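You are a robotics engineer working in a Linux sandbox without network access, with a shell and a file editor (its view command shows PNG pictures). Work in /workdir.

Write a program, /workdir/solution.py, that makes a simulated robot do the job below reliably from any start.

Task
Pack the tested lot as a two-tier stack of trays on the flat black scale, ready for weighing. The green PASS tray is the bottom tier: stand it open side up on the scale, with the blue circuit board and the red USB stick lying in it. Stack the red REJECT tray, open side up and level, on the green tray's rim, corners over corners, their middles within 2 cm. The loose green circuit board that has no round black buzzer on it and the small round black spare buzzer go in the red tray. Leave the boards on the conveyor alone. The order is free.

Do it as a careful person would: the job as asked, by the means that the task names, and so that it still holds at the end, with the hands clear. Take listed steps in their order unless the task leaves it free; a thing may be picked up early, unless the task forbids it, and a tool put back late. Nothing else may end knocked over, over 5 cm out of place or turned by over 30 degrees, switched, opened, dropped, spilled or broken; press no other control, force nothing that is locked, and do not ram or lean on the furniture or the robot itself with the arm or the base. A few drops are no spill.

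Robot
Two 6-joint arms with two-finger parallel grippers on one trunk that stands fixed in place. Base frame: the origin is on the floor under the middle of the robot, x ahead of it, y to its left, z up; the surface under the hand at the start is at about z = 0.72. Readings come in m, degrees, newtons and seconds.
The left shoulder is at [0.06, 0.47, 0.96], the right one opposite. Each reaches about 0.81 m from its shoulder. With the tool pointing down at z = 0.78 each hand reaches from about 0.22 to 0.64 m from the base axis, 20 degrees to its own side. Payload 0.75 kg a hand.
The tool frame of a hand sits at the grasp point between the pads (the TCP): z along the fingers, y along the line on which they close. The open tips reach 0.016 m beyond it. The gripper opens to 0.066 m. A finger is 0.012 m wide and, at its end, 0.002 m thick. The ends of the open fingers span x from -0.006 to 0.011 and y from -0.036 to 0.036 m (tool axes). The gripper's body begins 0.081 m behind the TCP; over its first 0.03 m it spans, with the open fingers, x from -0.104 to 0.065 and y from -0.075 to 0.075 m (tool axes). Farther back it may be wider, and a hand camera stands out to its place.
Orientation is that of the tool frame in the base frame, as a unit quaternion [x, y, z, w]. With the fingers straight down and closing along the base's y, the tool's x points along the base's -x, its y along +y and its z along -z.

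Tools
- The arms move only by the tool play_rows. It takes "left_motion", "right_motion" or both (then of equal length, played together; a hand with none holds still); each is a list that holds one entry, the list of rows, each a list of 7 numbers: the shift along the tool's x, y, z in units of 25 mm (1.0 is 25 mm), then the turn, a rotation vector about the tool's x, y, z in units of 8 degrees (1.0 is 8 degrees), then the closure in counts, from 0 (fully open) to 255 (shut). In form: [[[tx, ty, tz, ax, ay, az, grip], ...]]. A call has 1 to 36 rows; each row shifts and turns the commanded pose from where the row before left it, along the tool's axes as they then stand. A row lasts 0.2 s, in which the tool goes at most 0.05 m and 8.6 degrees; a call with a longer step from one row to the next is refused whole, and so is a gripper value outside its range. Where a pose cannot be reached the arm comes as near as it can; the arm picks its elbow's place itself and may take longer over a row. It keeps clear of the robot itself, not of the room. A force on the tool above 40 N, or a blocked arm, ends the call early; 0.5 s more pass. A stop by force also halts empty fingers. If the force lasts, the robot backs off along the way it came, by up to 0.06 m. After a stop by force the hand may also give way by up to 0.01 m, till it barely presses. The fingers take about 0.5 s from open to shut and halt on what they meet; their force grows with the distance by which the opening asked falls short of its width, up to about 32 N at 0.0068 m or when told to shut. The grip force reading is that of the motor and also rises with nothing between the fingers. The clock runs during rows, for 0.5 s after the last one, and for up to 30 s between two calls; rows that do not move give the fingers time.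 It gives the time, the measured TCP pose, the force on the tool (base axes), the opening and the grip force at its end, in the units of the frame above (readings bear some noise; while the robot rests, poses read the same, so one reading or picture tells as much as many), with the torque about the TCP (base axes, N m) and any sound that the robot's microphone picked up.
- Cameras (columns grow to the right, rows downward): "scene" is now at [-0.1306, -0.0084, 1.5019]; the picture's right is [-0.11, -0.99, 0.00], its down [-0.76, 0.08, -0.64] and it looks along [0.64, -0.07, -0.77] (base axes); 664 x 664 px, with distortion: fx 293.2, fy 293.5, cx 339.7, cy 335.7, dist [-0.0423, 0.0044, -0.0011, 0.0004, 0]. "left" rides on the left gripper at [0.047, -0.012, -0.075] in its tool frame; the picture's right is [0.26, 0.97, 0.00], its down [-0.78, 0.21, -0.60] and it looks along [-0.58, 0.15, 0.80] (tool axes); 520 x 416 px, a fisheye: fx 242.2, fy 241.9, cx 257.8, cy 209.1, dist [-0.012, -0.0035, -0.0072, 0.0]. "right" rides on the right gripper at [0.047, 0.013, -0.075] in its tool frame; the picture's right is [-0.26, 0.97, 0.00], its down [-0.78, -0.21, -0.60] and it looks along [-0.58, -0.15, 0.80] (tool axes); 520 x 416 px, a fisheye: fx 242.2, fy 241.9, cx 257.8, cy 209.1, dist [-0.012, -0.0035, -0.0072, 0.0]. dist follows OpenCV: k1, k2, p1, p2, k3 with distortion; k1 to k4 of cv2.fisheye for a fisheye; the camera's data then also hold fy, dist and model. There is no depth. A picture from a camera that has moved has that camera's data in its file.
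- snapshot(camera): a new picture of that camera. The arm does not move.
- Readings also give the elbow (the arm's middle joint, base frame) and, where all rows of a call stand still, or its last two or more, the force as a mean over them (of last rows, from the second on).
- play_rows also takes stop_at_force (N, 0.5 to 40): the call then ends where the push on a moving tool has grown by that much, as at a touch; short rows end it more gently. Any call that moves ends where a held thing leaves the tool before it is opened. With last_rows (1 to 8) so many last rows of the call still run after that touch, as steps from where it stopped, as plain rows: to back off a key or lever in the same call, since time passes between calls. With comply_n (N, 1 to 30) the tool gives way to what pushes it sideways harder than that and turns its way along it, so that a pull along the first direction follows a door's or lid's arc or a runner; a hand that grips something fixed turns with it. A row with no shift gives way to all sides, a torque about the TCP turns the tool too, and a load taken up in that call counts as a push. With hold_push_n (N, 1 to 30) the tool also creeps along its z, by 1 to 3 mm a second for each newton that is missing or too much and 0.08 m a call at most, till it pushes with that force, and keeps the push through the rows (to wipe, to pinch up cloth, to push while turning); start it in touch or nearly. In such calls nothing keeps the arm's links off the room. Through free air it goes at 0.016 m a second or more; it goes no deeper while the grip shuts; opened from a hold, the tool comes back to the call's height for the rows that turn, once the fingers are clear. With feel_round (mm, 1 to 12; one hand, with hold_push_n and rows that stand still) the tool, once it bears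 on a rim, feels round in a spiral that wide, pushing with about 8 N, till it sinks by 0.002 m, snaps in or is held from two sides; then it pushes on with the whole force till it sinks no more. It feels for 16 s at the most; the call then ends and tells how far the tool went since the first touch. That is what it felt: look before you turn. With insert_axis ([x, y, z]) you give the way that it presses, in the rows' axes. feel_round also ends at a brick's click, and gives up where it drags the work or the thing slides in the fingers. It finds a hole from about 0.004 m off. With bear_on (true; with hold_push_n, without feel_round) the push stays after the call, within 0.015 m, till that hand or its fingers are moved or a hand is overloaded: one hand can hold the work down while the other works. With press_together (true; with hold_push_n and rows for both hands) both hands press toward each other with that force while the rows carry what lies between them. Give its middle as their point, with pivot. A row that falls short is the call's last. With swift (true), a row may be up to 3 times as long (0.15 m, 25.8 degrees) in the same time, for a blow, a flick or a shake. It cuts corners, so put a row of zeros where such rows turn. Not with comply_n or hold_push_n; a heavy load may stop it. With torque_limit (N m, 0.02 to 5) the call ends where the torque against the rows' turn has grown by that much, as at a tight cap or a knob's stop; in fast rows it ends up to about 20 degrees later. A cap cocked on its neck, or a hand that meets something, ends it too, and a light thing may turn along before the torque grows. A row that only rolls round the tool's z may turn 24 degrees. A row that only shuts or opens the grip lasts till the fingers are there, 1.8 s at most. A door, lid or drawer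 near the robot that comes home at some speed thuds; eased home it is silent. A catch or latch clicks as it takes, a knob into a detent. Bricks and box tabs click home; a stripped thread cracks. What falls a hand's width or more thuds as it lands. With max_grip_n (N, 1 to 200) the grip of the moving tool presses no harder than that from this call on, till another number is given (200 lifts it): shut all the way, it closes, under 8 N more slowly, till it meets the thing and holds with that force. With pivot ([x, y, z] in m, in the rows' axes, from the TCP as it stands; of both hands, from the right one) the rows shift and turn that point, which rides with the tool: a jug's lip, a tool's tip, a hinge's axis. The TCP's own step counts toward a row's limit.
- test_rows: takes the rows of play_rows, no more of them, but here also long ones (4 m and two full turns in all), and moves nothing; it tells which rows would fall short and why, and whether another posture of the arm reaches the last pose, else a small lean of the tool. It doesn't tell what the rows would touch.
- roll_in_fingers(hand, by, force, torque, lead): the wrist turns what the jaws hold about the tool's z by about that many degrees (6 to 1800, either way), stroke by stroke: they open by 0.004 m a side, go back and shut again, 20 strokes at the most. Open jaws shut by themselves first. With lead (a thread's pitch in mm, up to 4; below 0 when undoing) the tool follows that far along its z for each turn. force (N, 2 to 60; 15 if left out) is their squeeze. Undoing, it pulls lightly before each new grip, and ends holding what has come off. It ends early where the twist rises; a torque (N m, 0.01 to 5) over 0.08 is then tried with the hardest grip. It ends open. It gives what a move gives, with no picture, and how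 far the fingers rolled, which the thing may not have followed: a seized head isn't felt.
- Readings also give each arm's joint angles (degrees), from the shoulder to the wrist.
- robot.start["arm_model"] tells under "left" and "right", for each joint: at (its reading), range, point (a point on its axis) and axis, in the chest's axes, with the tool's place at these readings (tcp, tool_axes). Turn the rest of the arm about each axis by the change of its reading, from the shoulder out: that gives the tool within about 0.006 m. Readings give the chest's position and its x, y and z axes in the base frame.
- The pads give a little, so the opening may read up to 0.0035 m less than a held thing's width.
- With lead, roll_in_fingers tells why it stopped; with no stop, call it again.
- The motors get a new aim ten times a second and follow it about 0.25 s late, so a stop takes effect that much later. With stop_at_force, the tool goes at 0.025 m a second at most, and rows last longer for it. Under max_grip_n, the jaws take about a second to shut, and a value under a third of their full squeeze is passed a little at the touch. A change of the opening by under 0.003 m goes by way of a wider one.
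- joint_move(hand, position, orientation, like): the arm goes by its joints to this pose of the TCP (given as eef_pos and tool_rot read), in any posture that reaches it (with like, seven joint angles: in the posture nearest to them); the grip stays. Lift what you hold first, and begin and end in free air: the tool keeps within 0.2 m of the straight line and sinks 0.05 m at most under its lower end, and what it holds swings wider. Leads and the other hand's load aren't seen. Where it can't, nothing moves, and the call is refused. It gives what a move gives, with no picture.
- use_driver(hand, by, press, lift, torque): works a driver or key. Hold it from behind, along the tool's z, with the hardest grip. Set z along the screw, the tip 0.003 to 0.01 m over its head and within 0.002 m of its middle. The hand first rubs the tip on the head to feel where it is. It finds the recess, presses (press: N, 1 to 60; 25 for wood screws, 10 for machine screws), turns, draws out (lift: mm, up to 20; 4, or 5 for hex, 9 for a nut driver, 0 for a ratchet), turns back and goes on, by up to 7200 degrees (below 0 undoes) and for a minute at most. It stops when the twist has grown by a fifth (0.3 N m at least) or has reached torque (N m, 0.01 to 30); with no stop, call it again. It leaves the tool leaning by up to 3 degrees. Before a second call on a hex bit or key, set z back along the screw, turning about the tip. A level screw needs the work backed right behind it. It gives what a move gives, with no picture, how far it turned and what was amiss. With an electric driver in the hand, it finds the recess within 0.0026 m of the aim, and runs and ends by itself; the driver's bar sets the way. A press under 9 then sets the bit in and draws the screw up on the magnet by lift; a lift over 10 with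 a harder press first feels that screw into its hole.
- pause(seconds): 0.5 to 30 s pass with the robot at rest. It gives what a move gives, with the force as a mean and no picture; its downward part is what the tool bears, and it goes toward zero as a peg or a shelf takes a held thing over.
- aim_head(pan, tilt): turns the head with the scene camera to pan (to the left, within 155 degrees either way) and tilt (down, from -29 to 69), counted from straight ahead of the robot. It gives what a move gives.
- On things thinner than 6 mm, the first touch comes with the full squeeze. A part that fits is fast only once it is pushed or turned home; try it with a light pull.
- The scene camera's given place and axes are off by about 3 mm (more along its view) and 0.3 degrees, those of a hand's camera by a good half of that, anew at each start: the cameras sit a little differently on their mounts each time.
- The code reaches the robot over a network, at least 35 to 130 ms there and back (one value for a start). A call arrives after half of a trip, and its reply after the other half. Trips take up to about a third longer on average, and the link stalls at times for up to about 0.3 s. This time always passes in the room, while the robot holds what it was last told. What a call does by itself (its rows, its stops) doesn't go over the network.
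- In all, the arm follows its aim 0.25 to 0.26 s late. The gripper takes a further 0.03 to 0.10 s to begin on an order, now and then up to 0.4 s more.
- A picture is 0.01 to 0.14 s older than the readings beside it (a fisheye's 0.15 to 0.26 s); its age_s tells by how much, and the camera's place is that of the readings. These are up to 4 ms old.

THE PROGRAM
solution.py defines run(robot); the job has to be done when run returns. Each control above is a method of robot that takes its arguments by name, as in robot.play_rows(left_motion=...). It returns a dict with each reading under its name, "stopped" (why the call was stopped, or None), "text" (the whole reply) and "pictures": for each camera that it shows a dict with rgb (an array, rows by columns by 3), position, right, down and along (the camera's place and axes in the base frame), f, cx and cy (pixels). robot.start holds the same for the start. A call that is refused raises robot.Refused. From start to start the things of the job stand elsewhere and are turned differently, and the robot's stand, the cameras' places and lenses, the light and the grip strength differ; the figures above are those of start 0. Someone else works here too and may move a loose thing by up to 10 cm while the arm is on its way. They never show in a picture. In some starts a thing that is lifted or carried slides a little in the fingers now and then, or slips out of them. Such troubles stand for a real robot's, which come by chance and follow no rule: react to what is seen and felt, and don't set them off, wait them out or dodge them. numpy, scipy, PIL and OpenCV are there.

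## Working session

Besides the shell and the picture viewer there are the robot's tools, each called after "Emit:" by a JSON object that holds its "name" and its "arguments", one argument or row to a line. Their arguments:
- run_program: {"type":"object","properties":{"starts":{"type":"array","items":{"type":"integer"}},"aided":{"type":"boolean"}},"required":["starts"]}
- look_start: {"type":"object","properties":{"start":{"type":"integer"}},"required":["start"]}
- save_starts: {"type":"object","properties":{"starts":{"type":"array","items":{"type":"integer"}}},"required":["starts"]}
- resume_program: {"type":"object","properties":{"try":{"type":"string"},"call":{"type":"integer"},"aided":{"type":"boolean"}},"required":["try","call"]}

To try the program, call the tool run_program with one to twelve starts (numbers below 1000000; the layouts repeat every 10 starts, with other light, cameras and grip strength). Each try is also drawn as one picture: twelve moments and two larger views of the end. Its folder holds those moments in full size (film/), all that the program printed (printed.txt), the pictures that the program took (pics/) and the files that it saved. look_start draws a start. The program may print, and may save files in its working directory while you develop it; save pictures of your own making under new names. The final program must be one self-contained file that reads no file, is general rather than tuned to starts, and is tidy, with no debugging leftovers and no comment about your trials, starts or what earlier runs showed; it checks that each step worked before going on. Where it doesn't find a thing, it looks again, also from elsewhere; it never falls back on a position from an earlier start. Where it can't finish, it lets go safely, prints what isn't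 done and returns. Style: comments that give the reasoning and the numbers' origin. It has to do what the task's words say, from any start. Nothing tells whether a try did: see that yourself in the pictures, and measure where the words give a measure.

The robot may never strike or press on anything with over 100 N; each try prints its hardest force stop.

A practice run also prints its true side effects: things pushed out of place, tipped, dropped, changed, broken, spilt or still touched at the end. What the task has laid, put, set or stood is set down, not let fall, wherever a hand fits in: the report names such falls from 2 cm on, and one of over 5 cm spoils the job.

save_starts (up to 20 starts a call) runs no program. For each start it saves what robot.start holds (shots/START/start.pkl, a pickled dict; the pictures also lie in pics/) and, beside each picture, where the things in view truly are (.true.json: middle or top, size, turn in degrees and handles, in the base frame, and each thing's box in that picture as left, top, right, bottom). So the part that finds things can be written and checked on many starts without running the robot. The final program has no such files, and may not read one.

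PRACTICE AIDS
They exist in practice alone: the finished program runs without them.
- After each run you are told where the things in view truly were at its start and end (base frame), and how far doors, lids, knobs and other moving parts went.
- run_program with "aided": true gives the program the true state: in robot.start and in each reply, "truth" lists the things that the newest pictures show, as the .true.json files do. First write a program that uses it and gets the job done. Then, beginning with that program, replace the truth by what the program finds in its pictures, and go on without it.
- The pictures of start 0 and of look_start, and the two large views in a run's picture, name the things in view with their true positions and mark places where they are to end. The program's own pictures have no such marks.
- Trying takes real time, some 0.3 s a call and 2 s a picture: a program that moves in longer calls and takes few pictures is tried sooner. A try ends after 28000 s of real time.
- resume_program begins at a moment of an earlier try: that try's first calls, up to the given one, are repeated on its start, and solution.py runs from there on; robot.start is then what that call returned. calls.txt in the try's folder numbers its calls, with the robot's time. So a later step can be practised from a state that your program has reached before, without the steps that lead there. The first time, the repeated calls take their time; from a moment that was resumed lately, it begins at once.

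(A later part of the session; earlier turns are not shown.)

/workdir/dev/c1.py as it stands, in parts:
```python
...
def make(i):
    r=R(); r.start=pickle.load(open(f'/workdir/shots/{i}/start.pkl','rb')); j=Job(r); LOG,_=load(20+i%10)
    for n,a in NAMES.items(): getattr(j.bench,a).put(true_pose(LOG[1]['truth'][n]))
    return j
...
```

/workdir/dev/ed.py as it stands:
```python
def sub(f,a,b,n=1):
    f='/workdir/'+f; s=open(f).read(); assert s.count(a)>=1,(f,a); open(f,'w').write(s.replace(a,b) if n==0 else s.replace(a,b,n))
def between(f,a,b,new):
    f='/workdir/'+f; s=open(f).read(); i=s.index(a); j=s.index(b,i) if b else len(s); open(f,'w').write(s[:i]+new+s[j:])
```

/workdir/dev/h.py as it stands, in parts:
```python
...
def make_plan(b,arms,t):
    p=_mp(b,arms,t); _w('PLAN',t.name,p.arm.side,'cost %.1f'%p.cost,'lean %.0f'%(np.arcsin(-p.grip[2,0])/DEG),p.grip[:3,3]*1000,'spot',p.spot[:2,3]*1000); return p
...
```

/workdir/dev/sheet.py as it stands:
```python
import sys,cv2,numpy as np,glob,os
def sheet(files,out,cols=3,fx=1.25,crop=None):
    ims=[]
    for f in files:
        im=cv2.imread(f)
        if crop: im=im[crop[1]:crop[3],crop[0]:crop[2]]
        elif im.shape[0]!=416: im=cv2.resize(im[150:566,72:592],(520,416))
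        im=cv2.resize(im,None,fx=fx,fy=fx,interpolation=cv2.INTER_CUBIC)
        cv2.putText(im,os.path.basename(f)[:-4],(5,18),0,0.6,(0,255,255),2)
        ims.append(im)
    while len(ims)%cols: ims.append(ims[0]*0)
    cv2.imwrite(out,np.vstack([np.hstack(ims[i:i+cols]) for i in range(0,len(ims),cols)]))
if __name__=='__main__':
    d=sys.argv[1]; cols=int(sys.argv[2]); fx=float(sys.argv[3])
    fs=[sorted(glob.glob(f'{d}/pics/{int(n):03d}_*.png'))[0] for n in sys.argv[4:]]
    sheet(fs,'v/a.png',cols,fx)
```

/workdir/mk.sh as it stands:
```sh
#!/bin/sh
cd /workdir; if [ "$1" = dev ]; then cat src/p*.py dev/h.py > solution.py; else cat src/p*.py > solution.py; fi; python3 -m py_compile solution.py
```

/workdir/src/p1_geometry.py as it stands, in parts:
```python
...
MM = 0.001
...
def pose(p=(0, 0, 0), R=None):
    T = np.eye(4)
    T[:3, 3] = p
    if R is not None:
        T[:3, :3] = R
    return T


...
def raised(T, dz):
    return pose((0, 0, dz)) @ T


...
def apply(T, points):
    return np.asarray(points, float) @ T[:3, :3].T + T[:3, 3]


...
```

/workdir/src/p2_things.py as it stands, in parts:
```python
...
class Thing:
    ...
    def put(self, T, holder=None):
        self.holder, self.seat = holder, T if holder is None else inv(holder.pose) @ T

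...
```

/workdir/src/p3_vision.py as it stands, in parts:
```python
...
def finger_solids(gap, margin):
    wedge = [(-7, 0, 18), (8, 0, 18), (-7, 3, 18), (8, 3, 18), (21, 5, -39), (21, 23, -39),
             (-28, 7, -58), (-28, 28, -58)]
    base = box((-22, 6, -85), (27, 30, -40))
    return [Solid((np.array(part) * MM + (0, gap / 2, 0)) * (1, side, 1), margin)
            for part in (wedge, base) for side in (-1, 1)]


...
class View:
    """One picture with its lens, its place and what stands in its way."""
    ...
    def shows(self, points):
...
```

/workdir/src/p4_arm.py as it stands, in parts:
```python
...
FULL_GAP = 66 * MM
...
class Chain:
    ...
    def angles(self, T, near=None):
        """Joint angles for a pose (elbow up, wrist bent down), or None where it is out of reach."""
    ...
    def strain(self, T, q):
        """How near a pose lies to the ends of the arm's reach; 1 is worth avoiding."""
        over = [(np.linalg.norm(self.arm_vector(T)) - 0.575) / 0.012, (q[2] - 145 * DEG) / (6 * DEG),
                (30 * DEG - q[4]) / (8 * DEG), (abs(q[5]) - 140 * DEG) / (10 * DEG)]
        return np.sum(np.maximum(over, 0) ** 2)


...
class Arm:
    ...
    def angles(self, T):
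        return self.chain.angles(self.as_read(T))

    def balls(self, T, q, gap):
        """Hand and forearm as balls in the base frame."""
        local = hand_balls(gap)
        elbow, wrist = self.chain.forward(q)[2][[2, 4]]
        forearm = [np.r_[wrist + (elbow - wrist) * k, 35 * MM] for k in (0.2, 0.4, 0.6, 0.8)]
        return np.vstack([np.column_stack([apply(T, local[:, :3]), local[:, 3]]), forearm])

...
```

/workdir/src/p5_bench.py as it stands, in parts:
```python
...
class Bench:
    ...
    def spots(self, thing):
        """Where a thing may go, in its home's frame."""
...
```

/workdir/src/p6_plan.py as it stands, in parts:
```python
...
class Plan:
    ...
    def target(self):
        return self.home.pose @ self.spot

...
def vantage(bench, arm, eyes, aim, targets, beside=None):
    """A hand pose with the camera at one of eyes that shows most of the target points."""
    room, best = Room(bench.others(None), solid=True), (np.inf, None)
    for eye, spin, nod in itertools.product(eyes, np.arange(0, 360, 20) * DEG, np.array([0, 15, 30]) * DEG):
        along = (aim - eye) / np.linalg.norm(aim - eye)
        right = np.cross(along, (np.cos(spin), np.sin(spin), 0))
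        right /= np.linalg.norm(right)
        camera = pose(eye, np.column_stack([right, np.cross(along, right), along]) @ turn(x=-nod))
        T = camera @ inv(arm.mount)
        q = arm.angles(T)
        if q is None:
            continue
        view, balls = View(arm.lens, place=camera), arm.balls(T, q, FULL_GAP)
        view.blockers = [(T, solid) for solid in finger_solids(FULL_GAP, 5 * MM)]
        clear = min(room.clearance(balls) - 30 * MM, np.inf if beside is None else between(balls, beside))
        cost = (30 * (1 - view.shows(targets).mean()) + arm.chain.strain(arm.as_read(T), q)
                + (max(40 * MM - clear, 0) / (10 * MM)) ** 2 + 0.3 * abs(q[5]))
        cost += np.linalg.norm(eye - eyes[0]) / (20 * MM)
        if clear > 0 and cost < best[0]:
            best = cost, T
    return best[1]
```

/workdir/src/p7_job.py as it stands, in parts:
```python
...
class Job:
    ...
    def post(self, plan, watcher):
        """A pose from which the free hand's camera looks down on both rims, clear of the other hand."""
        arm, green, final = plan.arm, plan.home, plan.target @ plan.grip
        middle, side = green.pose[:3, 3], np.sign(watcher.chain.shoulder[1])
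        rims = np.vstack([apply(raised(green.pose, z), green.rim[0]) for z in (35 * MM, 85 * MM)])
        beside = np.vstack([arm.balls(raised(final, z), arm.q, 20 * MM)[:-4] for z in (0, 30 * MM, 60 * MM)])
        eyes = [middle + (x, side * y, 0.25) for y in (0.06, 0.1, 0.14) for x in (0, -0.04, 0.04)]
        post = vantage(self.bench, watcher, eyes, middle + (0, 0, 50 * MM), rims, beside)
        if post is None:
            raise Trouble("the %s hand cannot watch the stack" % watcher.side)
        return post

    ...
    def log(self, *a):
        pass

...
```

```bash
cd /workdir/dev && cat > c2.py <<'E'
from c1 import *
for i in (0,1,2,3,7,9):
    j=make(i); b=j.bench
    b.green.put(b.scale.pose@b.spots(b.green)[0],b.scale)
    p=make_plan(b,j.arms,b.red); arm=p.arm; w=j.arms[0]; final=p.target@p.grip; green=b.green
    rims = np.vstack([apply(raised(green.pose, z), green.rim[0]) for z in (35 * MM, 85 * MM)])
    beside = np.vstack([arm.balls(raised(final, z), arm.q, 20 * MM)[:-4] for z in (0, 30 * MM, 60 * MM)])
    out=''
    for e in [(0,60,250),(0,72,250),(0,72,220),(0,72,290),(0,100,250)]:
        eye=green.pose[:3,3]+np.array(e)*MM
        P=vantage(b,w,[eye],green.pose[:3,3]+(0,0,.05),rims,beside)
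        if P is None: out+='| None'; continue
        q=w.angles(P); v=View(w.lens,place=P@w.mount); v.blockers=[(P,s) for s in finger_solids(FULL_GAP,5*MM)]
        out+='| clr %.0f vis %.2f str %.1f'%(between(w.balls(P,q,FULL_GAP),beside)*1000,v.shows(rims).mean(),w.chain.strain(P,q))
    print(i,out)
E
python3 c2.py
```

```text
0 | clr 38 vis 0.87 str 1.7| clr 46 vis 0.89 str 0.1| clr 45 vis 0.80 str 0.0| clr 65 vis 0.92 str 0.0| clr 52 vis 0.93 str 0.0
1 | clr 38 vis 0.87 str 0.0| clr 46 vis 0.89 str 0.0| clr 44 vis 0.80 str 0.0| clr 38 vis 0.96 str 0.0| clr 40 vis 0.94 str 0.0
2 | clr 37 vis 0.88 str 0.0| clr 33 vis 0.91 str 0.0| clr 45 vis 0.80 str 0.0| clr 39 vis 0.96 str 0.0| clr 41 vis 0.94 str 0.0
3 | clr 37 vis 0.87 str 0.0| clr 34 vis 0.91 str 0.0| clr 46 vis 0.80 str 0.0| clr 41 vis 0.96 str 0.0| clr 41 vis 0.94 str 0.0
7 | clr 37 vis 0.87 str 0.0| clr 46 vis 0.89 str 0.0| clr 45 vis 0.80 str 0.0| clr 52 vis 0.94 str 0.0| clr 41 vis 0.94 str 0.0
9 | clr 38 vis 0.87 str 0.0| clr 34 vis 0.91 str 0.0| clr 46 vis 0.80 str 0.0| clr 41 vis 0.96 str 0.0| clr 42 vis 0.94 str 0.0
```

```bash
cd /workdir/dev && python3 - <<'E'
from ed import *
sub('src/p7_job.py','''        eyes = [middle + (x, side * y, 0.25) for y in (0.06, 0.1, 0.14) for x in (0, -0.04, 0.04)]
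''','''        eyes = [middle + (0, side * y, z) for y in (0.072, 0.12) for z in (0.28, 0.24)]
''')
sub('src/p6_plan.py','eyes[0]) / (20 * MM)','eyes[0]) / (10 * MM)')
E
cat > s.sh <<'E'
#!/bin/sh
# summary of runs: s.sh NNN
for d in /workdir/runs/$1*; do echo "== $(basename $d)"; grep -E "TROUBLE|TRUE MOVE|STOPPED|SOUND|REFUSED|SOUGHT|Error|END" $d/log.txt | sed 's/  */ /g; s/tilt 0//g; s/\. / /g; s/\.\]/]/g' | cut -c1-${2:-260} | head -${3:-14}; done
E
chmod +x s.sh; cd ..; ./mk.sh dev
```

```text
(no output)
```

Emit:
{"name": "run_program", "arguments": {
  "starts": [30,31,32,33,35,36,37,38,39],
  "aided": true
}}

```text
start 30: the program ran to its end; ended at 366 s after 202 calls; force stops 0; side effects: buzzer tipped; picture: runs/009_start30/film.png
truly, at the start (base frame, m): pass tray middle [0.38, 0.102, 0.737], turned -90.0 degrees; kitchen scale pan top [0.428, -0.098, 0.738], turned -90.0 degrees; circuit board middle [0.546, 0.141, 0.727], turned -89.0 degrees; pass tray top [0.38, 0.102, 0.723], turned -90.0 degrees; usb stick middle [0.474, -0.226, 0.724], turned 5.0 degrees; reject tray middle [0.378, -0.402, 0.737], turned -90.0 degrees; circuit board without a buzzer middle [0.337, 0.368, 0.726], turned -82.0 degrees; reject tray top [0.378, -0.402, 0.723], turned -90.0 degrees; kitchen scale tare button middle [0.324, -0.153, 0.739], slid to -0.0 (shut 0.0, open 0.002); kitchen scale middle [0.41, -0.098, 0.729], turned -90.0 degrees; black stop button middle [0.6, 0.33, 0.779], slid to -0.0 (shut 0.0, open 0.005); number five board carrier middle [0.63, -0.048, 0.733], turned 0.0 degrees
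truly, at the end (base frame, m): pass tray middle [0.38, 0.102, 0.737], turned -90.0 degrees; kitchen scale pan top [0.428, -0.098, 0.738], turned -90.0 degrees; circuit board middle [0.546, 0.141, 0.727], turned -89.0 degrees; pass tray top [0.38, 0.102, 0.723], turned -90.0 degrees; usb stick middle [0.474, -0.226, 0.724], turned 5.0 degrees; reject tray middle [0.378, -0.402, 0.737], turned -90.0 degrees; circuit board without a buzzer middle [0.337, 0.368, 0.726], turned -82.0 degrees; reject tray top [0.378, -0.402, 0.723], turned -90.0 degrees; spare buzzer middle [0.6, -0.264, 0.725], turned 14.0 degrees; kitchen scale tare button middle [0.324, -0.153, 0.739], slid to -0.0 (shut 0.0, open 0.002); station selector middle [0.6, 0.455, 0.784], turned to 60.0 degrees (shut 0.0, open 120.0); green start button middle [0.6, 0.39, 0.779], slid to -0.0 (shut 0.0, open 0.005); speed dial middle [0.6, 0.525, 0.784], turned to 60.0 degrees (shut 0.0, open 120.0); black stop button middle [0.6, 0.33, 0.779], slid to -0.0 (shut 0.0, open 0.005); kitchen scale middle [0.41, -0.098, 0.729], turned -90.0 degrees; direction switch middle [0.6, 0.595, 0.784], turned to 90.0 degrees (shut 0.0, open 90.0)
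truly, parts that move: kitchen scale tare button slides from 0 (shut) to 2 (open) mm: -0 at the start, -0 to -0 on the way, -0 at the end; black stop button slides from 0 (shut) to 5 (open) mm: -0 at the start, -0 to -0 on the way, -0 at the end; station selector turns from 0 (shut) to 120 (open) degrees: 60 at the start, 60 to 60 on the way, 60 at the end; green start button slides from 0 (shut) to 5 (open) mm: -0 at the start, -0 to -0 on the way, -0 at the end; speed dial turns from 0 (shut) to 120 (open) degrees: 60 at the start, 60 to 60 on the way, 60 at the end; direction switch turns from 0 (shut) to 90 (open) degrees: 90 at the start, 90 to 90 on the way, 90 at the end; main switch turns from 0 (shut) to 90 (open) degrees: 90 at the start, 90 to 90 on the way, 90 at the end
Trying again, as the red tray is not where it was seen.
Trying again, as the red tray is not where it was seen.
Trying again, as the red tray is not where it was seen.
Trying again, as the red tray is not where it was seen.
Trying again, as the red tray is not where it was seen.
Not done: the buzzer is not in its place on the red tray.
Not done: the green tray is not in its place on the scale.
Not done: the USB stick is not in its place on the green tray.
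Not done: the blue board is not in its place on the green tray.
Not done: the red tray is not in its place on the green tray.
Not done: the green board is not in its place on the red tray.

start 31: the program ran to its end; ended at 48 s after 20 calls; force stops 0; side effects: none; picture: runs/009_start31/film.png
truly, at the start (base frame, m): pass tray middle [0.354, 0.275, 0.737], turned -91.0 degrees; kitchen scale pan top [0.428, 0.056, 0.738], turned -90.0 degrees; circuit board middle [0.486, 0.192, 0.727], turned 86.0 degrees; pass tray top [0.354, 0.275, 0.723], turned -91.0 degrees; usb stick middle [0.46, -0.325, 0.724], turned -70.0 degrees; reject tray middle [0.35, -0.175, 0.737], turned -90.0 degrees; circuit board without a buzzer middle [0.341, 0.479, 0.726], turned 156.0 degrees; reject tray top [0.35, -0.175, 0.723], turned -90.0 degrees; spare buzzer middle [0.465, -0.251, 0.725], turned -47.0 degrees; kitchen scale tare button middle [0.324, 0.001, 0.739], slid to -0.0 (shut 0.0, open 0.002); kitchen scale middle [0.41, 0.056, 0.729], turned -90.0 degrees; black stop button middle [0.6, 0.33, 0.779], slid to -0.0 (shut 0.0, open 0.005); green start button middle [0.6, 0.39, 0.779], slid to -0.0 (shut 0.0, open 0.005); station selector middle [0.6, 0.455, 0.784], turned to 60.0 degrees (shut 0.0, open 120.0); number five board carrier middle [0.63, 0.106, 0.733], turned 0.0 degrees; red emergency stop middle [0.695, 0.335, 0.799], slid to 0.0 (shut 0.0, open 0.008)
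truly, at the end (base frame, m): pass tray middle [0.354, 0.275, 0.737], turned -91.0 degrees; kitchen scale pan top [0.428, 0.056, 0.738], turned -90.0 degrees; circuit board middle [0.486, 0.192, 0.727], turned 86.0 degrees; pass tray top [0.354, 0.275, 0.723], turned -91.0 degrees; usb stick middle [0.46, -0.325, 0.724], turned -70.0 degrees; reject tray middle [0.35, -0.175, 0.737], turned -90.0 degrees; circuit board without a buzzer middle [0.341, 0.479, 0.726], turned 156.0 degrees; reject tray top [0.35, -0.175, 0.723], turned -90.0 degrees; spare buzzer middle [0.465, -0.251, 0.725], turned -47.0 degrees; station selector middle [0.6, 0.455, 0.784], turned to 60.0 degrees (shut 0.0, open 120.0); green start button middle [0.6, 0.39, 0.779], slid to -0.0 (shut 0.0, open 0.005); speed dial middle [0.6, 0.525, 0.784], turned to 60.0 degrees (shut 0.0, open 120.0); black stop button middle [0.6, 0.33, 0.779], slid to -0.0 (shut 0.0, open 0.005); direction switch middle [0.6, 0.595, 0.784], turned to 90.0 degrees (shut 0.0, open 90.0)
truly, parts that move: kitchen scale tare button slides from 0 (shut) to 2 (open) mm: -0 at the start, -0 to -0 on the way, -0 at the end; black stop button slides from 0 (shut) to 5 (open) mm: -0 at the start, -0 to -0 on the way, -0 at the end; green start button slides from 0 (shut) to 5 (open) mm: -0 at the start, -0 to -0 on the way, -0 at the end; station selector turns from 0 (shut) to 120 (open) degrees: 60 at the start, 60 to 60 on the way, 60 at the end; red emergency stop slides from 0 (shut) to 8 (open) mm: 0 at the start, 0 to 0 on the way, 0 at the end; speed dial turns from 0 (shut) to 120 (open) degrees: 60 at the start, 60 to 60 on the way, 60 at the end; direction switch turns from 0 (shut) to 90 (open) degrees: 90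 at the start, 90 to 90 on the way, 90 at the end; main switch turns from 0 (shut) to 90 (open) degrees: 90 at the start, 90 to 90 on the way, 90 at the end
Trying again, as the buzzer is not where it was seen.
Trying again, as no arm can take the buzzer to the red tray.
Trying again, as no arm can take the buzzer to the red tray.
Trying again, as no arm can take the buzzer to the red tray.
Trying again, as no arm can take the buzzer to the red tray.
Not done: the buzzer is not in its place on the red tray.
Not done: the green tray is not in its place on the scale.
Not done: the USB stick is not in its place on the green tray.
Not done: the blue board is not in its place on the green tray.
Not done: the red tray is not in its place on the green tray.
Not done: the green board is not in its place on the red tray.

start 32: the program ran to its end; ended at 27 s after 11 calls; force stops 0; side effects: none; picture: runs/009_start32/film.png
truly, at the start (base frame, m): pass tray middle [0.294, 0.134, 0.737], turned -89.0 degrees; kitchen scale pan top [0.378, -0.082, 0.738], turned -90.0 degrees; circuit board middle [0.457, 0.101, 0.727], turned 148.0 degrees; pass tray top [0.294, 0.134, 0.723], turned -89.0 degrees; usb stick middle [0.575, -0.283, 0.724], turned -105.0 degrees; reject tray middle [0.365, -0.406, 0.737], turned -90.0 degrees; circuit board without a buzzer middle [0.407, 0.346, 0.726], turned -90.0 degrees; reject tray top [0.365, -0.406, 0.723], turned -90.0 degrees; spare buzzer middle [0.565, -0.17, 0.725], turned -38.0 degrees; kitchen scale middle [0.36, -0.082, 0.729], turned -90.0 degrees; kitchen scale tare button middle [0.274, -0.137, 0.739], slid to -0.0 (shut 0.0, open 0.002); right switch lead middle [0.724, -0.283, 0.853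]; right cylinder cable middle [0.732, -0.241, 0.851]; number five board carrier middle [0.58, -0.032, 0.733], turned 0.0 degrees; right fibre loop middle [0.74, -0.34, 0.829]; black stop button middle [0.55, 0.28, 0.779], slid to -0.0 (shut 0.0, open 0.005)
truly, at the end (base frame, m): pass tray middle [0.294, 0.134, 0.737], turned -89.0 degrees; kitchen scale pan top [0.378, -0.082, 0.738], turned -90.0 degrees; circuit board middle [0.457, 0.101, 0.727], turned 148.0 degrees; pass tray top [0.294, 0.134, 0.723], turned -89.0 degrees; usb stick middle [0.575, -0.283, 0.724], turned -105.0 degrees; reject tray middle [0.365, -0.406, 0.737], turned -90.0 degrees; circuit board without a buzzer middle [0.407, 0.346, 0.726], turned -90.0 degrees; reject tray top [0.365, -0.406, 0.723], turned -90.0 degrees; speed dial middle [0.55, 0.475, 0.784], turned to 60.0 degrees (shut 0.0, open 120.0); station selector middle [0.55, 0.405, 0.784], turned to 60.0 degrees (shut 0.0, open 120.0); direction switch middle [0.55, 0.545, 0.784], turned to 90.0 degrees (shut 0.0, open 90.0); green start button middle [0.55, 0.34, 0.779], slid to -0.0 (shut 0.0, open 0.005); kitchen scale tare button middle [0.274, -0.137, 0.739], slid to -0.0 (shut 0.0, open 0.002); black stop button middle [0.55, 0.28, 0.779], slid to -0.0 (shut 0.0, open 0.005); kitchen scale middle [0.36, -0.082, 0.729], turned -90.0 degrees; red emergency stop middle [0.645, 0.285, 0.799], slid to 0.0 (shut 0.0, open 0.008)
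truly, parts that move: kitchen scale tare button slides from 0 (shut) to 2 (open) mm: -0 at the start, -0 to -0 on the way, -0 at the end; black stop button slides from 0 (shut) to 5 (open) mm: -0 at the start, -0 to -0 on the way, -0 at the end; speed dial turns from 0 (shut) to 120 (open) degrees: 60 at the start, 60 to 60 on the way, 60 at the end; station selector turns from 0 (shut) to 120 (open) degrees: 60 at the start, 60 to 60 on the way, 60 at the end; direction switch turns from 0 (shut) to 90 (open) degrees: 90 at the start, 90 to 90 on the way, 90 at the end; green start button slides from 0 (shut) to 5 (open) mm: -0 at the start, -0 to -0 on the way, -0 at the end; main switch turns from 0 (shut) to 90 (open) degrees: 90 at the start, 90 to 90 on the way, 90 at the end; red emergency stop slides from 0 (shut) to 8 (open) mm: 0 at the start, 0 to 0 on the way, 0 at the end
Trying again, as no arm can take the buzzer to the red tray.
Trying again, as no arm can take the buzzer to the red tray.
Trying again, as no arm can take the buzzer to the red tray.
Trying again, as no arm can take the buzzer to the red tray.
Trying again, as no arm can take the buzzer to the red tray.
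Not done: the buzzer is not in its place on the red tray.
Not done: the green tray is not in its place on the scale.
Not done: the USB stick is not in its place on the green tray.
Not done: the blue board is not in its place on the green tray.
Not done: the red tray is not in its place on the green tray.
Not done: the green board is not in its place on the red tray.

start 33: the program ran to its end; ended at 173 s after 96 calls; force stops 0; side effects: buzzer tipped; picture: runs/009_start33/film.png
truly, at the start (base frame, m): pass tray middle [0.294, 0.219, 0.737], turned 76.0 degrees; kitchen scale pan top [0.378, 0.023, 0.738], turned -90.0 degrees; circuit board middle [0.45, 0.228, 0.727], turned 155.0 degrees; pass tray top [0.294, 0.219, 0.723], turned 76.0 degrees; usb stick middle [0.375, -0.301, 0.724], turned 65.0 degrees; reject tray middle [0.3, -0.158, 0.737], turned -90.0 degrees; circuit board without a buzzer middle [0.392, 0.421, 0.726], turned -134.0 degrees; reject tray top [0.3, -0.158, 0.723], turned -90.0 degrees; spare buzzer middle [0.562, -0.117, 0.725], turned 47.0 degrees; green start button middle [0.55, 0.34, 0.779], slid to -0.0 (shut 0.0, open 0.005); black stop button middle [0.55, 0.28, 0.779], slid to -0.0 (shut 0.0, open 0.005); station selector middle [0.55, 0.405, 0.784], turned to 60.0 degrees (shut 0.0, open 120.0); kitchen scale tare button middle [0.274, -0.032, 0.739], slid to -0.0 (shut 0.0, open 0.002); kitchen scale middle [0.36, 0.023, 0.729], turned -90.0 degrees; speed dial middle [0.55, 0.475, 0.784], turned to 60.0 degrees (shut 0.0, open 120.0); red emergency stop middle [0.645, 0.285, 0.799], slid to 0.0 (shut 0.0, open 0.008)
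truly, at the end (base frame, m): pass tray middle [0.294, 0.219, 0.737], turned 76.0 degrees; kitchen scale pan top [0.378, 0.023, 0.738], turned -90.0 degrees; circuit board middle [0.45, 0.228, 0.727], turned 155.0 degrees; pass tray top [0.294, 0.219, 0.723], turned 76.0 degrees; usb stick middle [0.375, -0.301, 0.724], turned 65.0 degrees; reject tray middle [0.306, -0.145, 0.737], turned -90.0 degrees; circuit board without a buzzer middle [0.392, 0.421, 0.726], turned -134.0 degrees; reject tray top [0.306, -0.145, 0.723], turned -90.0 degrees; spare buzzer middle [0.255, -0.144, 0.73], turned 1.0 degrees; speed dial middle [0.55, 0.475, 0.784], turned to 60.0 degrees (shut 0.0, open 120.0); station selector middle [0.55, 0.405, 0.784], turned to 60.0 degrees (shut 0.0, open 120.0); direction switch middle [0.55, 0.545, 0.784], turned to 90.0 degrees (shut 0.0, open 90.0); green start button middle [0.55, 0.34, 0.779], slid to -0.0 (shut 0.0, open 0.005); black stop button middle [0.55, 0.28, 0.779], slid to -0.0 (shut 0.0, open 0.005); main switch middle [0.55, 0.615, 0.784], turned to 90.0 degrees (shut 0.0, open 90.0); red emergency stop middle [0.645, 0.285, 0.799], slid to 0.0 (shut 0.0, open 0.008)
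truly, parts that move: green start button slides from 0 (shut) to 5 (open) mm: -0 at the start, -0 to -0 on the way, -0 at the end; black stop button slides from 0 (shut) to 5 (open) mm: -0 at the start, -0 to -0 on the way, -0 at the end; station selector turns from 0 (shut) to 120 (open) degrees: 60 at the start, 60 to 60 on the way, 60 at the end; kitchen scale tare button slides from 0 (shut) to 2 (open) mm: -0 at the start, -0 to -0 on the way, -0 at the end; speed dial turns from 0 (shut) to 120 (open) degrees: 60 at the start, 60 to 60 on the way, 60 at the end; red emergency stop slides from 0 (shut) to 8 (open) mm: 0 at the start, 0 to 0 on the way, 0 at the end; direction switch turns from 0 (shut) to 90 (open) degrees: 90 at the start, 90 to 90 on the way, 90 at the end; main switch turns from 0 (shut) to 90 (open) degrees: 90 at the start, 90 to 90 on the way, 90 at the end
Trying again, as stopped in row 3 (right hand): the held thing left the tool; the commanded pose is now the measured one.
Trying again, as the red tray is not where it was seen.
Trying again, as no arm can take the buzzer to the red tray.
Trying again, as no arm can take the buzzer to the red tray.
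Trying again, as no arm can take the buzzer to the red tray.
Not done: the buzzer is not in its place on the red tray.
Not done: the green tray is not in its place on the scale.
Not done: the USB stick is not in its place on the green tray.
Not done: the blue board is not in its place on the green tray.
Not done: the red tray is not in its place on the green tray.
Not done: the green board is not in its place on the red tray.

start 35: the program ran to its end; ended at 434 s after 254 calls; force stops 0; side effects: none; picture: runs/009_start35/film.png
truly, at the start (base frame, m): pass tray middle [0.304, 0.098, 0.737], turned -175.0 degrees; kitchen scale pan top [0.378, -0.09, 0.738], turned -90.0 degrees; circuit board middle [0.526, 0.157, 0.727], turned 90.0 degrees; pass tray top [0.304, 0.098, 0.723], turned -175.0 degrees; usb stick middle [0.496, -0.336, 0.724], turned -40.0 degrees; reject tray middle [0.331, -0.336, 0.737], turned -90.0 degrees; circuit board without a buzzer middle [0.305, 0.235, 0.726], turned -52.0 degrees; reject tray top [0.331, -0.336, 0.723], turned -90.0 degrees; spare buzzer middle [0.45, -0.24, 0.725], turned 177.0 degrees; kitchen scale tare button middle [0.274, -0.145, 0.739], slid to -0.0 (shut 0.0, open 0.002); kitchen scale middle [0.36, -0.09, 0.729], turned -90.0 degrees; number five board carrier middle [0.58, -0.04, 0.733], turned 0.0 degrees; black stop button middle [0.55, 0.33, 0.779], slid to -0.0 (shut 0.0, open 0.005); left second amplifier lead middle [0.741, 0.133, 0.846]; green start button middle [0.55, 0.39, 0.779], slid to -0.0 (shut 0.0, open 0.005); red emergency stop middle [0.645, 0.335, 0.799], slid to 0.0 (shut 0.0, open 0.008)
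truly, at the end (base frame, m): pass tray middle [0.375, -0.088, 0.755], turned -90.0 degrees; kitchen scale pan top [0.378, -0.09, 0.738], turned -90.0 degrees; pass tray top [0.375, -0.088, 0.741], turned -90.0 degrees; reject tray middle [0.378, -0.087, 0.79], turned -91.0 degrees; circuit board without a buzzer middle [0.376, -0.077, 0.783], turned -2.0 degrees; reject tray top [0.378, -0.087, 0.776], turned -91.0 degrees; spare buzzer middle [0.351, -0.137, 0.782], turned 176.0 degrees; station selector middle [0.55, 0.455, 0.784], turned to 60.0 degrees (shut 0.0, open 120.0); kitchen scale tare button middle [0.274, -0.145, 0.739], slid to -0.0 (shut 0.0, open 0.002); green start button middle [0.55, 0.39, 0.779], slid to -0.0 (shut 0.0, open 0.005); speed dial middle [0.55, 0.525, 0.784], turned to 60.0 degrees (shut 0.0, open 120.0); black stop button middle [0.55, 0.33, 0.779], slid to -0.0 (shut 0.0, open 0.005); kitchen scale middle [0.36, -0.09, 0.729], turned -90.0 degrees; main switch middle [0.55, 0.665, 0.784], turned to 90.0 degrees (shut 0.0, open 90.0); red emergency stop middle [0.645, 0.335, 0.799], slid to 0.0 (shut 0.0, open 0.008)
truly, parts that move: kitchen scale tare button slides from 0 (shut) to 2 (open) mm: -0 at the start, -0 to -0 on the way, -0 at the end; black stop button slides from 0 (shut) to 5 (open) mm: -0 at the start, -0 to -0 on the way, -0 at the end; green start button slides from 0 (shut) to 5 (open) mm: -0 at the start, -0 to -0 on the way, -0 at the end; red emergency stop slides from 0 (shut) to 8 (open) mm: 0 at the start, 0 to 0 on the way, 0 at the end; station selector turns from 0 (shut) to 120 (open) degrees: 60 at the start, 60 to 60 on the way, 60 at the end; speed dial turns from 0 (shut) to 120 (open) degrees: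 60 at the start, 60 to 60 on the way, 60 at the end; direction switch turns from 0 (shut) to 90 (open) degrees: 90 at the start, 90 to 90 on the way, 90 at the end; right near clamp jaw slides from 0 (shut) to 60 (open) mm: 0.3 at the start, 0.3 to 0.3 on the way, 0.3 at the end
Trying again, as the buzzer is not where it was seen.
Trying again, as the buzzer is not where it was seen.

start 36: the program ran to its end; ended at 521 s after 312 calls; force stops 0; side effects: none; picture: runs/009_start36/film.png
truly, at the start (base frame, m): pass tray middle [0.383, 0.231, 0.737], turned 100.0 degrees; kitchen scale pan top [0.428, 0.041, 0.738], turned -90.0 degrees; circuit board middle [0.546, 0.221, 0.727], turned 145.0 degrees; pass tray top [0.383, 0.231, 0.723], turned 100.0 degrees; usb stick middle [0.52, -0.351, 0.724], turned -8.0 degrees; reject tray middle [0.377, -0.272, 0.737], turned -90.0 degrees; circuit board without a buzzer middle [0.473, 0.396, 0.726], turned -7.0 degrees; reject tray top [0.377, -0.272, 0.723], turned -90.0 degrees; spare buzzer middle [0.526, -0.144, 0.725], turned 100.0 degrees; kitchen scale middle [0.41, 0.041, 0.729], turned -90.0 degrees; kitchen scale tare button middle [0.324, -0.014, 0.739], slid to -0.0 (shut 0.0, open 0.002); black stop button middle [0.6, 0.33, 0.779], slid to -0.0 (shut 0.0, open 0.005); number five board carrier middle [0.63, 0.091, 0.733], turned 0.0 degrees; green start button middle [0.6, 0.39, 0.779], slid to -0.0 (shut 0.0, open 0.005); red emergency stop middle [0.695, 0.335, 0.799], slid to 0.0 (shut 0.0, open 0.008); station selector middle [0.6, 0.455, 0.784], turned to 60.0 degrees (shut 0.0, open 120.0)
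truly, at the end (base frame, m): pass tray middle [0.421, 0.041, 0.755], turned 90.0 degrees; kitchen scale pan top [0.428, 0.041, 0.738], turned -90.0 degrees; pass tray top [0.421, 0.041, 0.741], turned 90.0 degrees; usb stick middle [0.422, 0.0, 0.746], turned 0.0 degrees; reject tray middle [0.423, 0.042, 0.79], turned -91.0 degrees; circuit board without a buzzer middle [0.423, 0.048, 0.783], turned 0.0 degrees; reject tray top [0.423, 0.042, 0.776], turned -91.0 degrees; spare buzzer middle [0.393, -0.009, 0.782], turned 100.0 degrees; station selector middle [0.6, 0.455, 0.784], turned to 60.0 degrees (shut 0.0, open 120.0); green start button middle [0.6, 0.39, 0.779], slid to -0.0 (shut 0.0, open 0.005); speed dial middle [0.6, 0.525, 0.784], turned to 60.0 degrees (shut 0.0, open 120.0); black stop button middle [0.6, 0.33, 0.779], slid to -0.0 (shut 0.0, open 0.005); direction switch middle [0.6, 0.595, 0.784], turned to 90.0 degrees (shut 0.0, open 90.0); kitchen scale tare button middle [0.324, -0.014, 0.739], slid to -0.0 (shut 0.0, open 0.002)
truly, parts that move: kitchen scale tare button slides from 0 (shut) to 2 (open) mm: -0 at the start, -0 to -0 on the way, -0 at the end; black stop button slides from 0 (shut) to 5 (open) mm: -0 at the start, -0 to -0 on the way, -0 at the end; green start button slides from 0 (shut) to 5 (open) mm: -0 at the start, -0 to -0 on the way, -0 at the end; red emergency stop slides from 0 (shut) to 8 (open) mm: 0 at the start, 0 to 0 on the way, 0 at the end; station selector turns from 0 (shut) to 120 (open) degrees: 60 at the start, 60 to 60 on the way, 60 at the end; speed dial turns from 0 (shut) to 120 (open) degrees: 60 at the start, 60 to 60 on the way, 60 at the end; direction switch turns from 0 (shut) to 90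 (open) degrees: 90 at the start, 90 to 90 on the way, 90 at the end; main switch turns from 0 (shut) to 90 (open) degrees: 90 at the start, 90 to 90 on the way, 90 at the end
Trying again, as the buzzer is not where it was seen.
Trying again, as stopped in row 18 (left hand): the held thing left the tool; the commanded pose is now the measured one.
Trying again, as the fingers came down on top of the blue board.
Trying again, as the fingers came down on top of the blue board.

start 37: the program ran to its end; ended at 29 s after 11 calls; force stops 0; side effects: none; picture: runs/009_start37/film.png
truly, at the start (base frame, m): pass tray middle [0.363, 0.213, 0.737], turned -174.0 degrees; kitchen scale pan top [0.378, -0.116, 0.738], turned -90.0 degrees; circuit board middle [0.468, 0.099, 0.727], turned 90.0 degrees; pass tray top [0.363, 0.213, 0.723], turned -174.0 degrees; usb stick middle [0.514, -0.249, 0.724], turned -29.0 degrees; reject tray middle [0.346, -0.367, 0.737], turned -90.0 degrees; circuit board without a buzzer middle [0.368, 0.357, 0.726], turned 174.0 degrees; reject tray top [0.346, -0.367, 0.723], turned -90.0 degrees; spare buzzer middle [0.462, -0.26, 0.725], turned 29.0 degrees; kitchen scale middle [0.36, -0.116, 0.729], turned -90.0 degrees; kitchen scale tare button middle [0.274, -0.171, 0.739], slid to -0.0 (shut 0.0, open 0.002); black stop button middle [0.55, 0.28, 0.779], slid to -0.0 (shut 0.0, open 0.005); right switch lead middle [0.724, -0.283, 0.853]; right cylinder cable middle [0.732, -0.241, 0.851]; number five board carrier middle [0.58, -0.066, 0.733], turned 0.0 degrees; green start button middle [0.55, 0.34, 0.779], slid to -0.0 (shut 0.0, open 0.005)
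truly, at the end (base frame, m): pass tray middle [0.363, 0.213, 0.737], turned -174.0 degrees; kitchen scale pan top [0.378, -0.116, 0.738], turned -90.0 degrees; circuit board middle [0.468, 0.099, 0.727], turned 90.0 degrees; pass tray top [0.363, 0.213, 0.723], turned -174.0 degrees; usb stick middle [0.514, -0.249, 0.724], turned -29.0 degrees; reject tray middle [0.346, -0.367, 0.737], turned -90.0 degrees; circuit board without a buzzer middle [0.368, 0.357, 0.726], turned 174.0 degrees; reject tray top [0.346, -0.367, 0.723], turned -90.0 degrees; spare buzzer middle [0.462, -0.26, 0.725], turned 29.0 degrees; kitchen scale tare button middle [0.274, -0.171, 0.739], slid to -0.0 (shut 0.0, open 0.002); station selector middle [0.55, 0.405, 0.784], turned to 60.0 degrees (shut 0.0, open 120.0); speed dial middle [0.55, 0.475, 0.784], turned to 60.0 degrees (shut 0.0, open 120.0); direction switch middle [0.55, 0.545, 0.784], turned to 90.0 degrees (shut 0.0, open 90.0); green start button middle [0.55, 0.34, 0.779], slid to -0.0 (shut 0.0, open 0.005); black stop button middle [0.55, 0.28, 0.779], slid to -0.0 (shut 0.0, open 0.005); kitchen scale middle [0.36, -0.116, 0.729], turned -90.0 degrees
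truly, parts that move: kitchen scale tare button slides from 0 (shut) to 2 (open) mm: -0 at the start, -0 to -0 on the way, -0 at the end; black stop button slides from 0 (shut) to 5 (open) mm: -0 at the start, -0 to -0 on the way, -0 at the end; green start button slides from 0 (shut) to 5 (open) mm: -0 at the start, -0 to -0 on the way, -0 at the end; station selector turns from 0 (shut) to 120 (open) degrees: 60 at the start, 60 to 60 on the way, 60 at the end; speed dial turns from 0 (shut) to 120 (open) degrees: 60 at the start, 60 to 60 on the way, 60 at the end; direction switch turns from 0 (shut) to 90 (open) degrees: 90 at the start, 90 to 90 on the way, 90 at the end
Trying again, as no arm can take the buzzer to the red tray.
Trying again, as no arm can take the buzzer to the red tray.
Trying again, as no arm can take the buzzer to the red tray.
Trying again, as no arm can take the buzzer to the red tray.
Trying again, as no arm can take the buzzer to the red tray.
Not done: the buzzer is not in its place on the red tray.
Not done: the green tray is not in its place on the scale.
Not done: the USB stick is not in its place on the green tray.
Not done: the blue board is not in its place on the green tray.
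Not done: the red tray is not in its place on the green tray.
Not done: the green board is not in its place on the red tray.

start 38: the program ran to its end; ended at 289 s after 178 calls; force stops 0; side effects: none; picture: runs/009_start38/film.png
truly, at the start (base frame, m): pass tray middle [0.298, 0.158, 0.737], turned 100.0 degrees; kitchen scale pan top [0.407, -0.05, 0.738], turned -90.0 degrees; circuit board middle [0.483, 0.155, 0.727], turned 113.0 degrees; pass tray top [0.298, 0.158, 0.723], turned 100.0 degrees; usb stick middle [0.465, -0.292, 0.724], turned -173.0 degrees; reject tray middle [0.299, -0.365, 0.737], turned -90.0 degrees; circuit board without a buzzer middle [0.455, 0.359, 0.726], turned -85.0 degrees; reject tray top [0.299, -0.365, 0.723], turned -90.0 degrees; kitchen scale tare button middle [0.303, -0.105, 0.739], slid to -0.0 (shut 0.0, open 0.002); black stop button middle [0.55, 0.28, 0.779], slid to -0.0 (shut 0.0, open 0.005); kitchen scale middle [0.389, -0.05, 0.729], turned -90.0 degrees; right switch lead middle [0.724, -0.283, 0.853]; right cylinder cable middle [0.732, -0.241, 0.851]; green start button middle [0.55, 0.34, 0.779], slid to -0.0 (shut 0.0, open 0.005); right fibre loop middle [0.74, -0.34, 0.829]; station selector middle [0.55, 0.405, 0.784], turned to 60.0 degrees (shut 0.0, open 120.0)
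truly, at the end (base frame, m): pass tray middle [0.404, -0.054, 0.755], turned 89.0 degrees; kitchen scale pan top [0.407, -0.05, 0.738], turned -90.0 degrees; pass tray top [0.404, -0.054, 0.741], turned 89.0 degrees; reject tray middle [0.404, -0.053, 0.79], turned 89.0 degrees; circuit board without a buzzer middle [0.455, 0.359, 0.726], turned -85.0 degrees; reject tray top [0.404, -0.053, 0.776], turned 89.0 degrees; spare buzzer middle [0.433, -0.004, 0.782], turned -97.0 degrees; speed dial middle [0.55, 0.475, 0.784], turned to 60.0 degrees (shut 0.0, open 120.0); station selector middle [0.55, 0.405, 0.784], turned to 60.0 degrees (shut 0.0, open 120.0); direction switch middle [0.55, 0.545, 0.784], turned to 90.0 degrees (shut 0.0, open 90.0); green start button middle [0.55, 0.34, 0.779], slid to -0.0 (shut 0.0, open 0.005); kitchen scale tare button middle [0.303, -0.105, 0.739], slid to -0.0 (shut 0.0, open 0.002); black stop button middle [0.55, 0.28, 0.779], slid to -0.0 (shut 0.0, open 0.005); kitchen scale middle [0.389, -0.05, 0.729], turned -90.0 degrees; red emergency stop middle [0.645, 0.285, 0.799], slid to 0.0 (shut 0.0, open 0.008); blue spot switch middle [0.645, 0.615, 0.784], turned to 90.0 degrees (shut 0.0, open 90.0)
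truly, parts that move: kitchen scale tare button slides from 0 (shut) to 2 (open) mm: -0 at the start, -0 to -0 on the way, -0 at the end; black stop button slides from 0 (shut) to 5 (open) mm: -0 at the start, -0 to -0 on the way, -0 at the end; green start button slides from 0 (shut) to 5 (open) mm: -0 at the start, -0 to -0 on the way, -0 at the end; station selector turns from 0 (shut) to 120 (open) degrees: 60 at the start, 60 to 60 on the way, 60 at the end; speed dial turns from 0 (shut) to 120 (open) degrees: 60 at the start, 60 to 60 on the way, 60 at the end; direction switch turns from 0 (shut) to 90 (open) degrees: 90 at the start, 90 to 90 on the way, 90 at the end; main switch turns from 0 (shut) to 90 (open) degrees: 90 at the start, 90 to 90 on the way, 90 at the end; red emergency stop slides from 0 (shut) to 8 (open) mm: 0 at the start, 0 to 0 on the way, 0 at the end
Trying again, as the left arm cannot reach far enough.
Trying again, as the left arm cannot reach far enough.
Trying again, as the left arm cannot reach far enough.
Trying again, as the left arm cannot reach far enough.
Trying again, as the left arm cannot reach far enough.
Not done: the green board is not in its place on the red tray.

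start 39: the program ran to its end; ended at 347 s after 208 calls; force stops 0; side effects: none; picture: runs/009_start39/film.png
truly, at the start (base frame, m): pass tray middle [0.347, 0.221, 0.737], turned -107.0 degrees; kitchen scale pan top [0.395, 0.0, 0.738], turned -90.0 degrees; circuit board middle [0.597, 0.196, 0.727], turned -129.0 degrees; pass tray top [0.347, 0.221, 0.723], turned -107.0 degrees; usb stick middle [0.568, -0.347, 0.724], turned 168.0 degrees; reject tray middle [0.36, -0.296, 0.737], turned -90.0 degrees; circuit board without a buzzer middle [0.477, 0.331, 0.726], turned 7.0 degrees; reject tray top [0.36, -0.296, 0.723], turned -90.0 degrees; spare buzzer middle [0.401, -0.111, 0.725], turned 0.0 degrees; black stop button middle [0.6, 0.33, 0.779], slid to -0.0 (shut 0.0, open 0.005); green start button middle [0.6, 0.39, 0.779], slid to -0.0 (shut 0.0, open 0.005); kitchen scale tare button middle [0.291, -0.055, 0.739], slid to -0.0 (shut 0.0, open 0.002); station selector middle [0.6, 0.455, 0.784], turned to 60.0 degrees (shut 0.0, open 120.0); red emergency stop middle [0.695, 0.335, 0.799], slid to 0.0 (shut 0.0, open 0.008); kitchen scale middle [0.377, 0.0, 0.729], turned -90.0 degrees; number five board carrier middle [0.597, 0.05, 0.733], turned 0.0 degrees
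truly, at the end (base frame, m): pass tray middle [0.392, -0.006, 0.755], turned -90.0 degrees; kitchen scale pan top [0.395, 0.0, 0.738], turned -90.0 degrees; pass tray top [0.392, -0.006, 0.741], turned -90.0 degrees; reject tray middle [0.392, -0.006, 0.79], turned -90.0 degrees; circuit board without a buzzer middle [0.391, 0.007, 0.783], turned -1.0 degrees; reject tray top [0.392, -0.006, 0.776], turned -90.0 degrees; spare buzzer middle [0.419, -0.054, 0.782], turned -1.0 degrees; station selector middle [0.6, 0.455, 0.784], turned to 60.0 degrees (shut 0.0, open 120.0); green start button middle [0.6, 0.39, 0.779], slid to -0.0 (shut 0.0, open 0.005); speed dial middle [0.6, 0.525, 0.784], turned to 60.0 degrees (shut 0.0, open 120.0); black stop button middle [0.6, 0.33, 0.779], slid to -0.0 (shut 0.0, open 0.005); direction switch middle [0.6, 0.595, 0.784], turned to 90.0 degrees (shut 0.0, open 90.0); kitchen scale tare button middle [0.291, -0.055, 0.739], slid to -0.0 (shut 0.0, open 0.002)
truly, parts that move: black stop button slides from 0 (shut) to 5 (open) mm: -0 at the start, -0 to -0 on the way, -0 at the end; green start button slides from 0 (shut) to 5 (open) mm: -0 at the start, -0 to -0 on the way, -0 at the end; kitchen scale tare button slides from 0 (shut) to 2 (open) mm: -0 at the start, -0 to -0 on the way, -0 at the end; station selector turns from 0 (shut) to 120 (open) degrees: 60 at the start, 60 to 60 on the way, 60 at the end; red emergency stop slides from 0 (shut) to 8 (open) mm: 0 at the start, 0 to 0 on the way, 0 at the end; speed dial turns from 0 (shut) to 120 (open) degrees: 60 at the start, 60 to 60 on the way, 60 at the end; direction switch turns from 0 (shut) to 90 (open) degrees: 90 at the start, 90 to 90 on the way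, 90 at the end; main switch turns from 0 (shut) to 90 (open) degrees: 90 at the start, 90 to 90 on the way, 90 at the end
```

```bash
cd /workdir && for s in 30 31 32 33 37; do echo "== $s"; sed 's/  */ /g' runs/009_start$s/log.txt | sed 's/survey.*red tray/survey red/; s/blue board.*buzzer/buzzer/' | cut -c1-170 | head -$([ $s = 30 -o $s = 33 ] && echo 18 || echo 6); done; cd dev; python3 - <<'E'
import sys; sys.path.insert(0,'.')
from sheet import sheet
import glob
fs=[sorted(glob.glob('/workdir/runs/009_start%d/pics/*scene.png'%s))[1] for s in (30,31,32,37)]
sheet(fs,'/workdir/v/a.png',2,2.4,crop=(290,240,560,390))
E
```

```text
== 30
[6] survey red[11 -4 0 0] buzzer[ 621 -238 720]
[6] PLAN buzzer right cost 5.0 lean -28 [-8.4 0. 16.9] spot [-50. -27.]
[9] see right red tray moved 0 0.78 1.00 [0.8 0.6] err [11. -4.2 0. -0.3 0. ] shift [15.3 1.5 2.5] [-2.6 -0.6 4.7]
[12] see right buzzer moved 7 0.47 1.00 [2.4 2.4] err [12.8 -5.1 0.3 11. 0. ]
[14] refit buzzer 1.00 24 [ 1.5 -1.6 1.6 0.5 0.3 -0. ] err [14.3 -6.7 1.9 11. 0.6]
[24] touch right hand-goal [ 0.8 2.3 -2.8 0.4 -0. 0.2] Fz -6.5 gap 29.6
[25] picked buzzer gap 11.6
[27] refit buzzer 0.75 6 [ 5.6 -0.2 0.7 0.5 0. 0. ] err [11.2 -4.1 -0.2 10.7 0.6]
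[27] refit red tray 1.00 15 [-0. -0.2 0.4 0.1 0.1 -0.1] err None
[27] see right red tray None None None err [11. -4.2 0. -0.3 0. ] shift [15.3 1.5 2.5] [-2.6 -0.6 4.7]
[27] TROUBLE the red tray is not where it was seen
[39] touch right hand-goal [ 1.4 0.1 77. -0.2 0.1 0.2] Fz -7.4 gap 11.6
[45] survey red[11 -4 0 0] buzzer[10 0 0 -6]
[45] PLAN buzzer right cost 5.3 lean -28 [-8.4 0. 16.9] spot [-50. -27.]
[48] see right red tray moved 0 0.65 1.00 [0.7 0.7] err [10.9 -4.3 0. -0.1 0. ] shift [15.1 1.7 2.3] [-2.8 -0.6 4.8]
[52] see right buzzer moved 6 0.44 1.00 [2.3 2.4] err [13.1 -5.4 0.7 -6. 0. ]
[54] refit buzzer 1.00 24 [ 1.5 -1.6 2.3 0.2 0.4 -0. ] err [14.6 -7. 2.9 -6. 0.5]
[64] touch right hand-goal [ 0.2 0.5 -3.9 0.1 -0.4 -0.2] Fz -8.2 gap 30.3
== 31
[6] survey red[ 5 2 0 -1] buzzer[-226 -176 0 47]
[6] PLAN buzzer right cost 2.4 lean -14 [ 2.4 4.2 17. ] spot [-50. 27.]
[9] see right red tray moved 0 0.74 1.00 [0.5 1.1] err [ 4.8 1.8 0. -0.5 0. ] shift [ 8.8 0.3 -1.5] [-1.6 -1.1 2.2]
[13] see right buzzer None None None err [-225.9 -176.1 -0. 47. 0. ]
[13] TROUBLE the buzzer is not where it was seen
[16] survey red[ 5 2 0 -1] buzzer[-192 822 0 47]
== 32
[6] survey red[ 0 -4 0 -1] buzzer[-213 373 0 38]
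[6] TROUBLE no arm can take the buzzer to the red tray
[7] survey red[ 0 -4 0 -1] buzzer[-213 374 0 38]
[7] TROUBLE no arm can take the buzzer to the red tray
[8] survey red[ 0 -4 0 -1] buzzer[-212 370 0 38]
[8] TROUBLE no arm can take the buzzer to the red tray
== 33
[6] survey red[12 0 0 0] buzzer[ 14 1 0 -47]
[6] PLAN buzzer right cost 3.0 lean 14 [-2.5 -1.5 17.5] spot [-50. -27.]
[9] see right red tray moved 47 0.44 0.69 [2.8 1.3] err [-24.1 -30.7 -1.3 -89.9 0. ] shift [0. 0. 0.] [0. 0. 0.]
[13] see right buzzer moved 15 0.57 1.00 [2.1 2.7] err [ 0.1 -4.9 -2.4 -47. 0. ]
[15] refit buzzer 1.00 24 [ 3.9 -0.2 -1.7 0.5 -0. 0. ] err [ 4. -5.1 -4.1 -47. 0.5]
[23] touch right hand-goal [ 0.8 0.8 6.1 -0.1 0.2 -0.1] Fz -4.5 gap 30.2
[24] picked buzzer gap 11.3
[27] refit buzzer 1.00 4 [-1.3 -0.4 2.3 -0. -0. 0. ] err None
[27] refit red tray 0.34 15 [-0.1 5.4 -0. -0. 0.3 0.6] err None
[27] see right red tray moved 33 0.43 0.98 [2.1 2.2] err [-2.3 -5.6 -2.7 0.4 0. ] shift [0. 0. 0.] [0. 0. 0.]
[32] STOPPED stopped in row 3 (right hand): the held thing left the tool; the commanded pose is now the measured one
[32] TROUBLE stopped in row 3 (right hand): the held thing left the tool; the commanded pose is now the measured one
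[37] TRUE MOVE reject tray [5. 9. 0.] tilt 0
[37] survey red[11 0 0 0] buzzer[ 8 1 -4 -45]
[37] PLAN buzzer right cost 12.3 lean -28 [ 4.2 -7.3 16.9] spot [ 50. -27.]
[40] see right red tray moved 0 0.71 1.00 [0.5 1.1] err [11.1 0.4 0. 0.2 0. ] shift [12.3 6.3 -1.8] [-0.7 -1.7 -0.3]
[44] see right buzzer moved 8 0.48 1.00 [3. 3.] err [ 16.1 4.1 -3.7 -45. 0. ]
[46] TRUE MOVE spare buzzer [-14. -53. 0.] tilt 90
== 37
[6] survey red[5 3 0 0] buzzer[-16 537 0 -29]
[6] TROUBLE no arm can take the buzzer to the red tray
[7] survey red[5 3 0 0] buzzer[-16 536 0 -29]
[7] TROUBLE no arm can take the buzzer to the red tray
[8] survey red[5 3 0 0] buzzer[-16 536 0 -29]
[8] TROUBLE no arm can take the buzzer to the red tray
```

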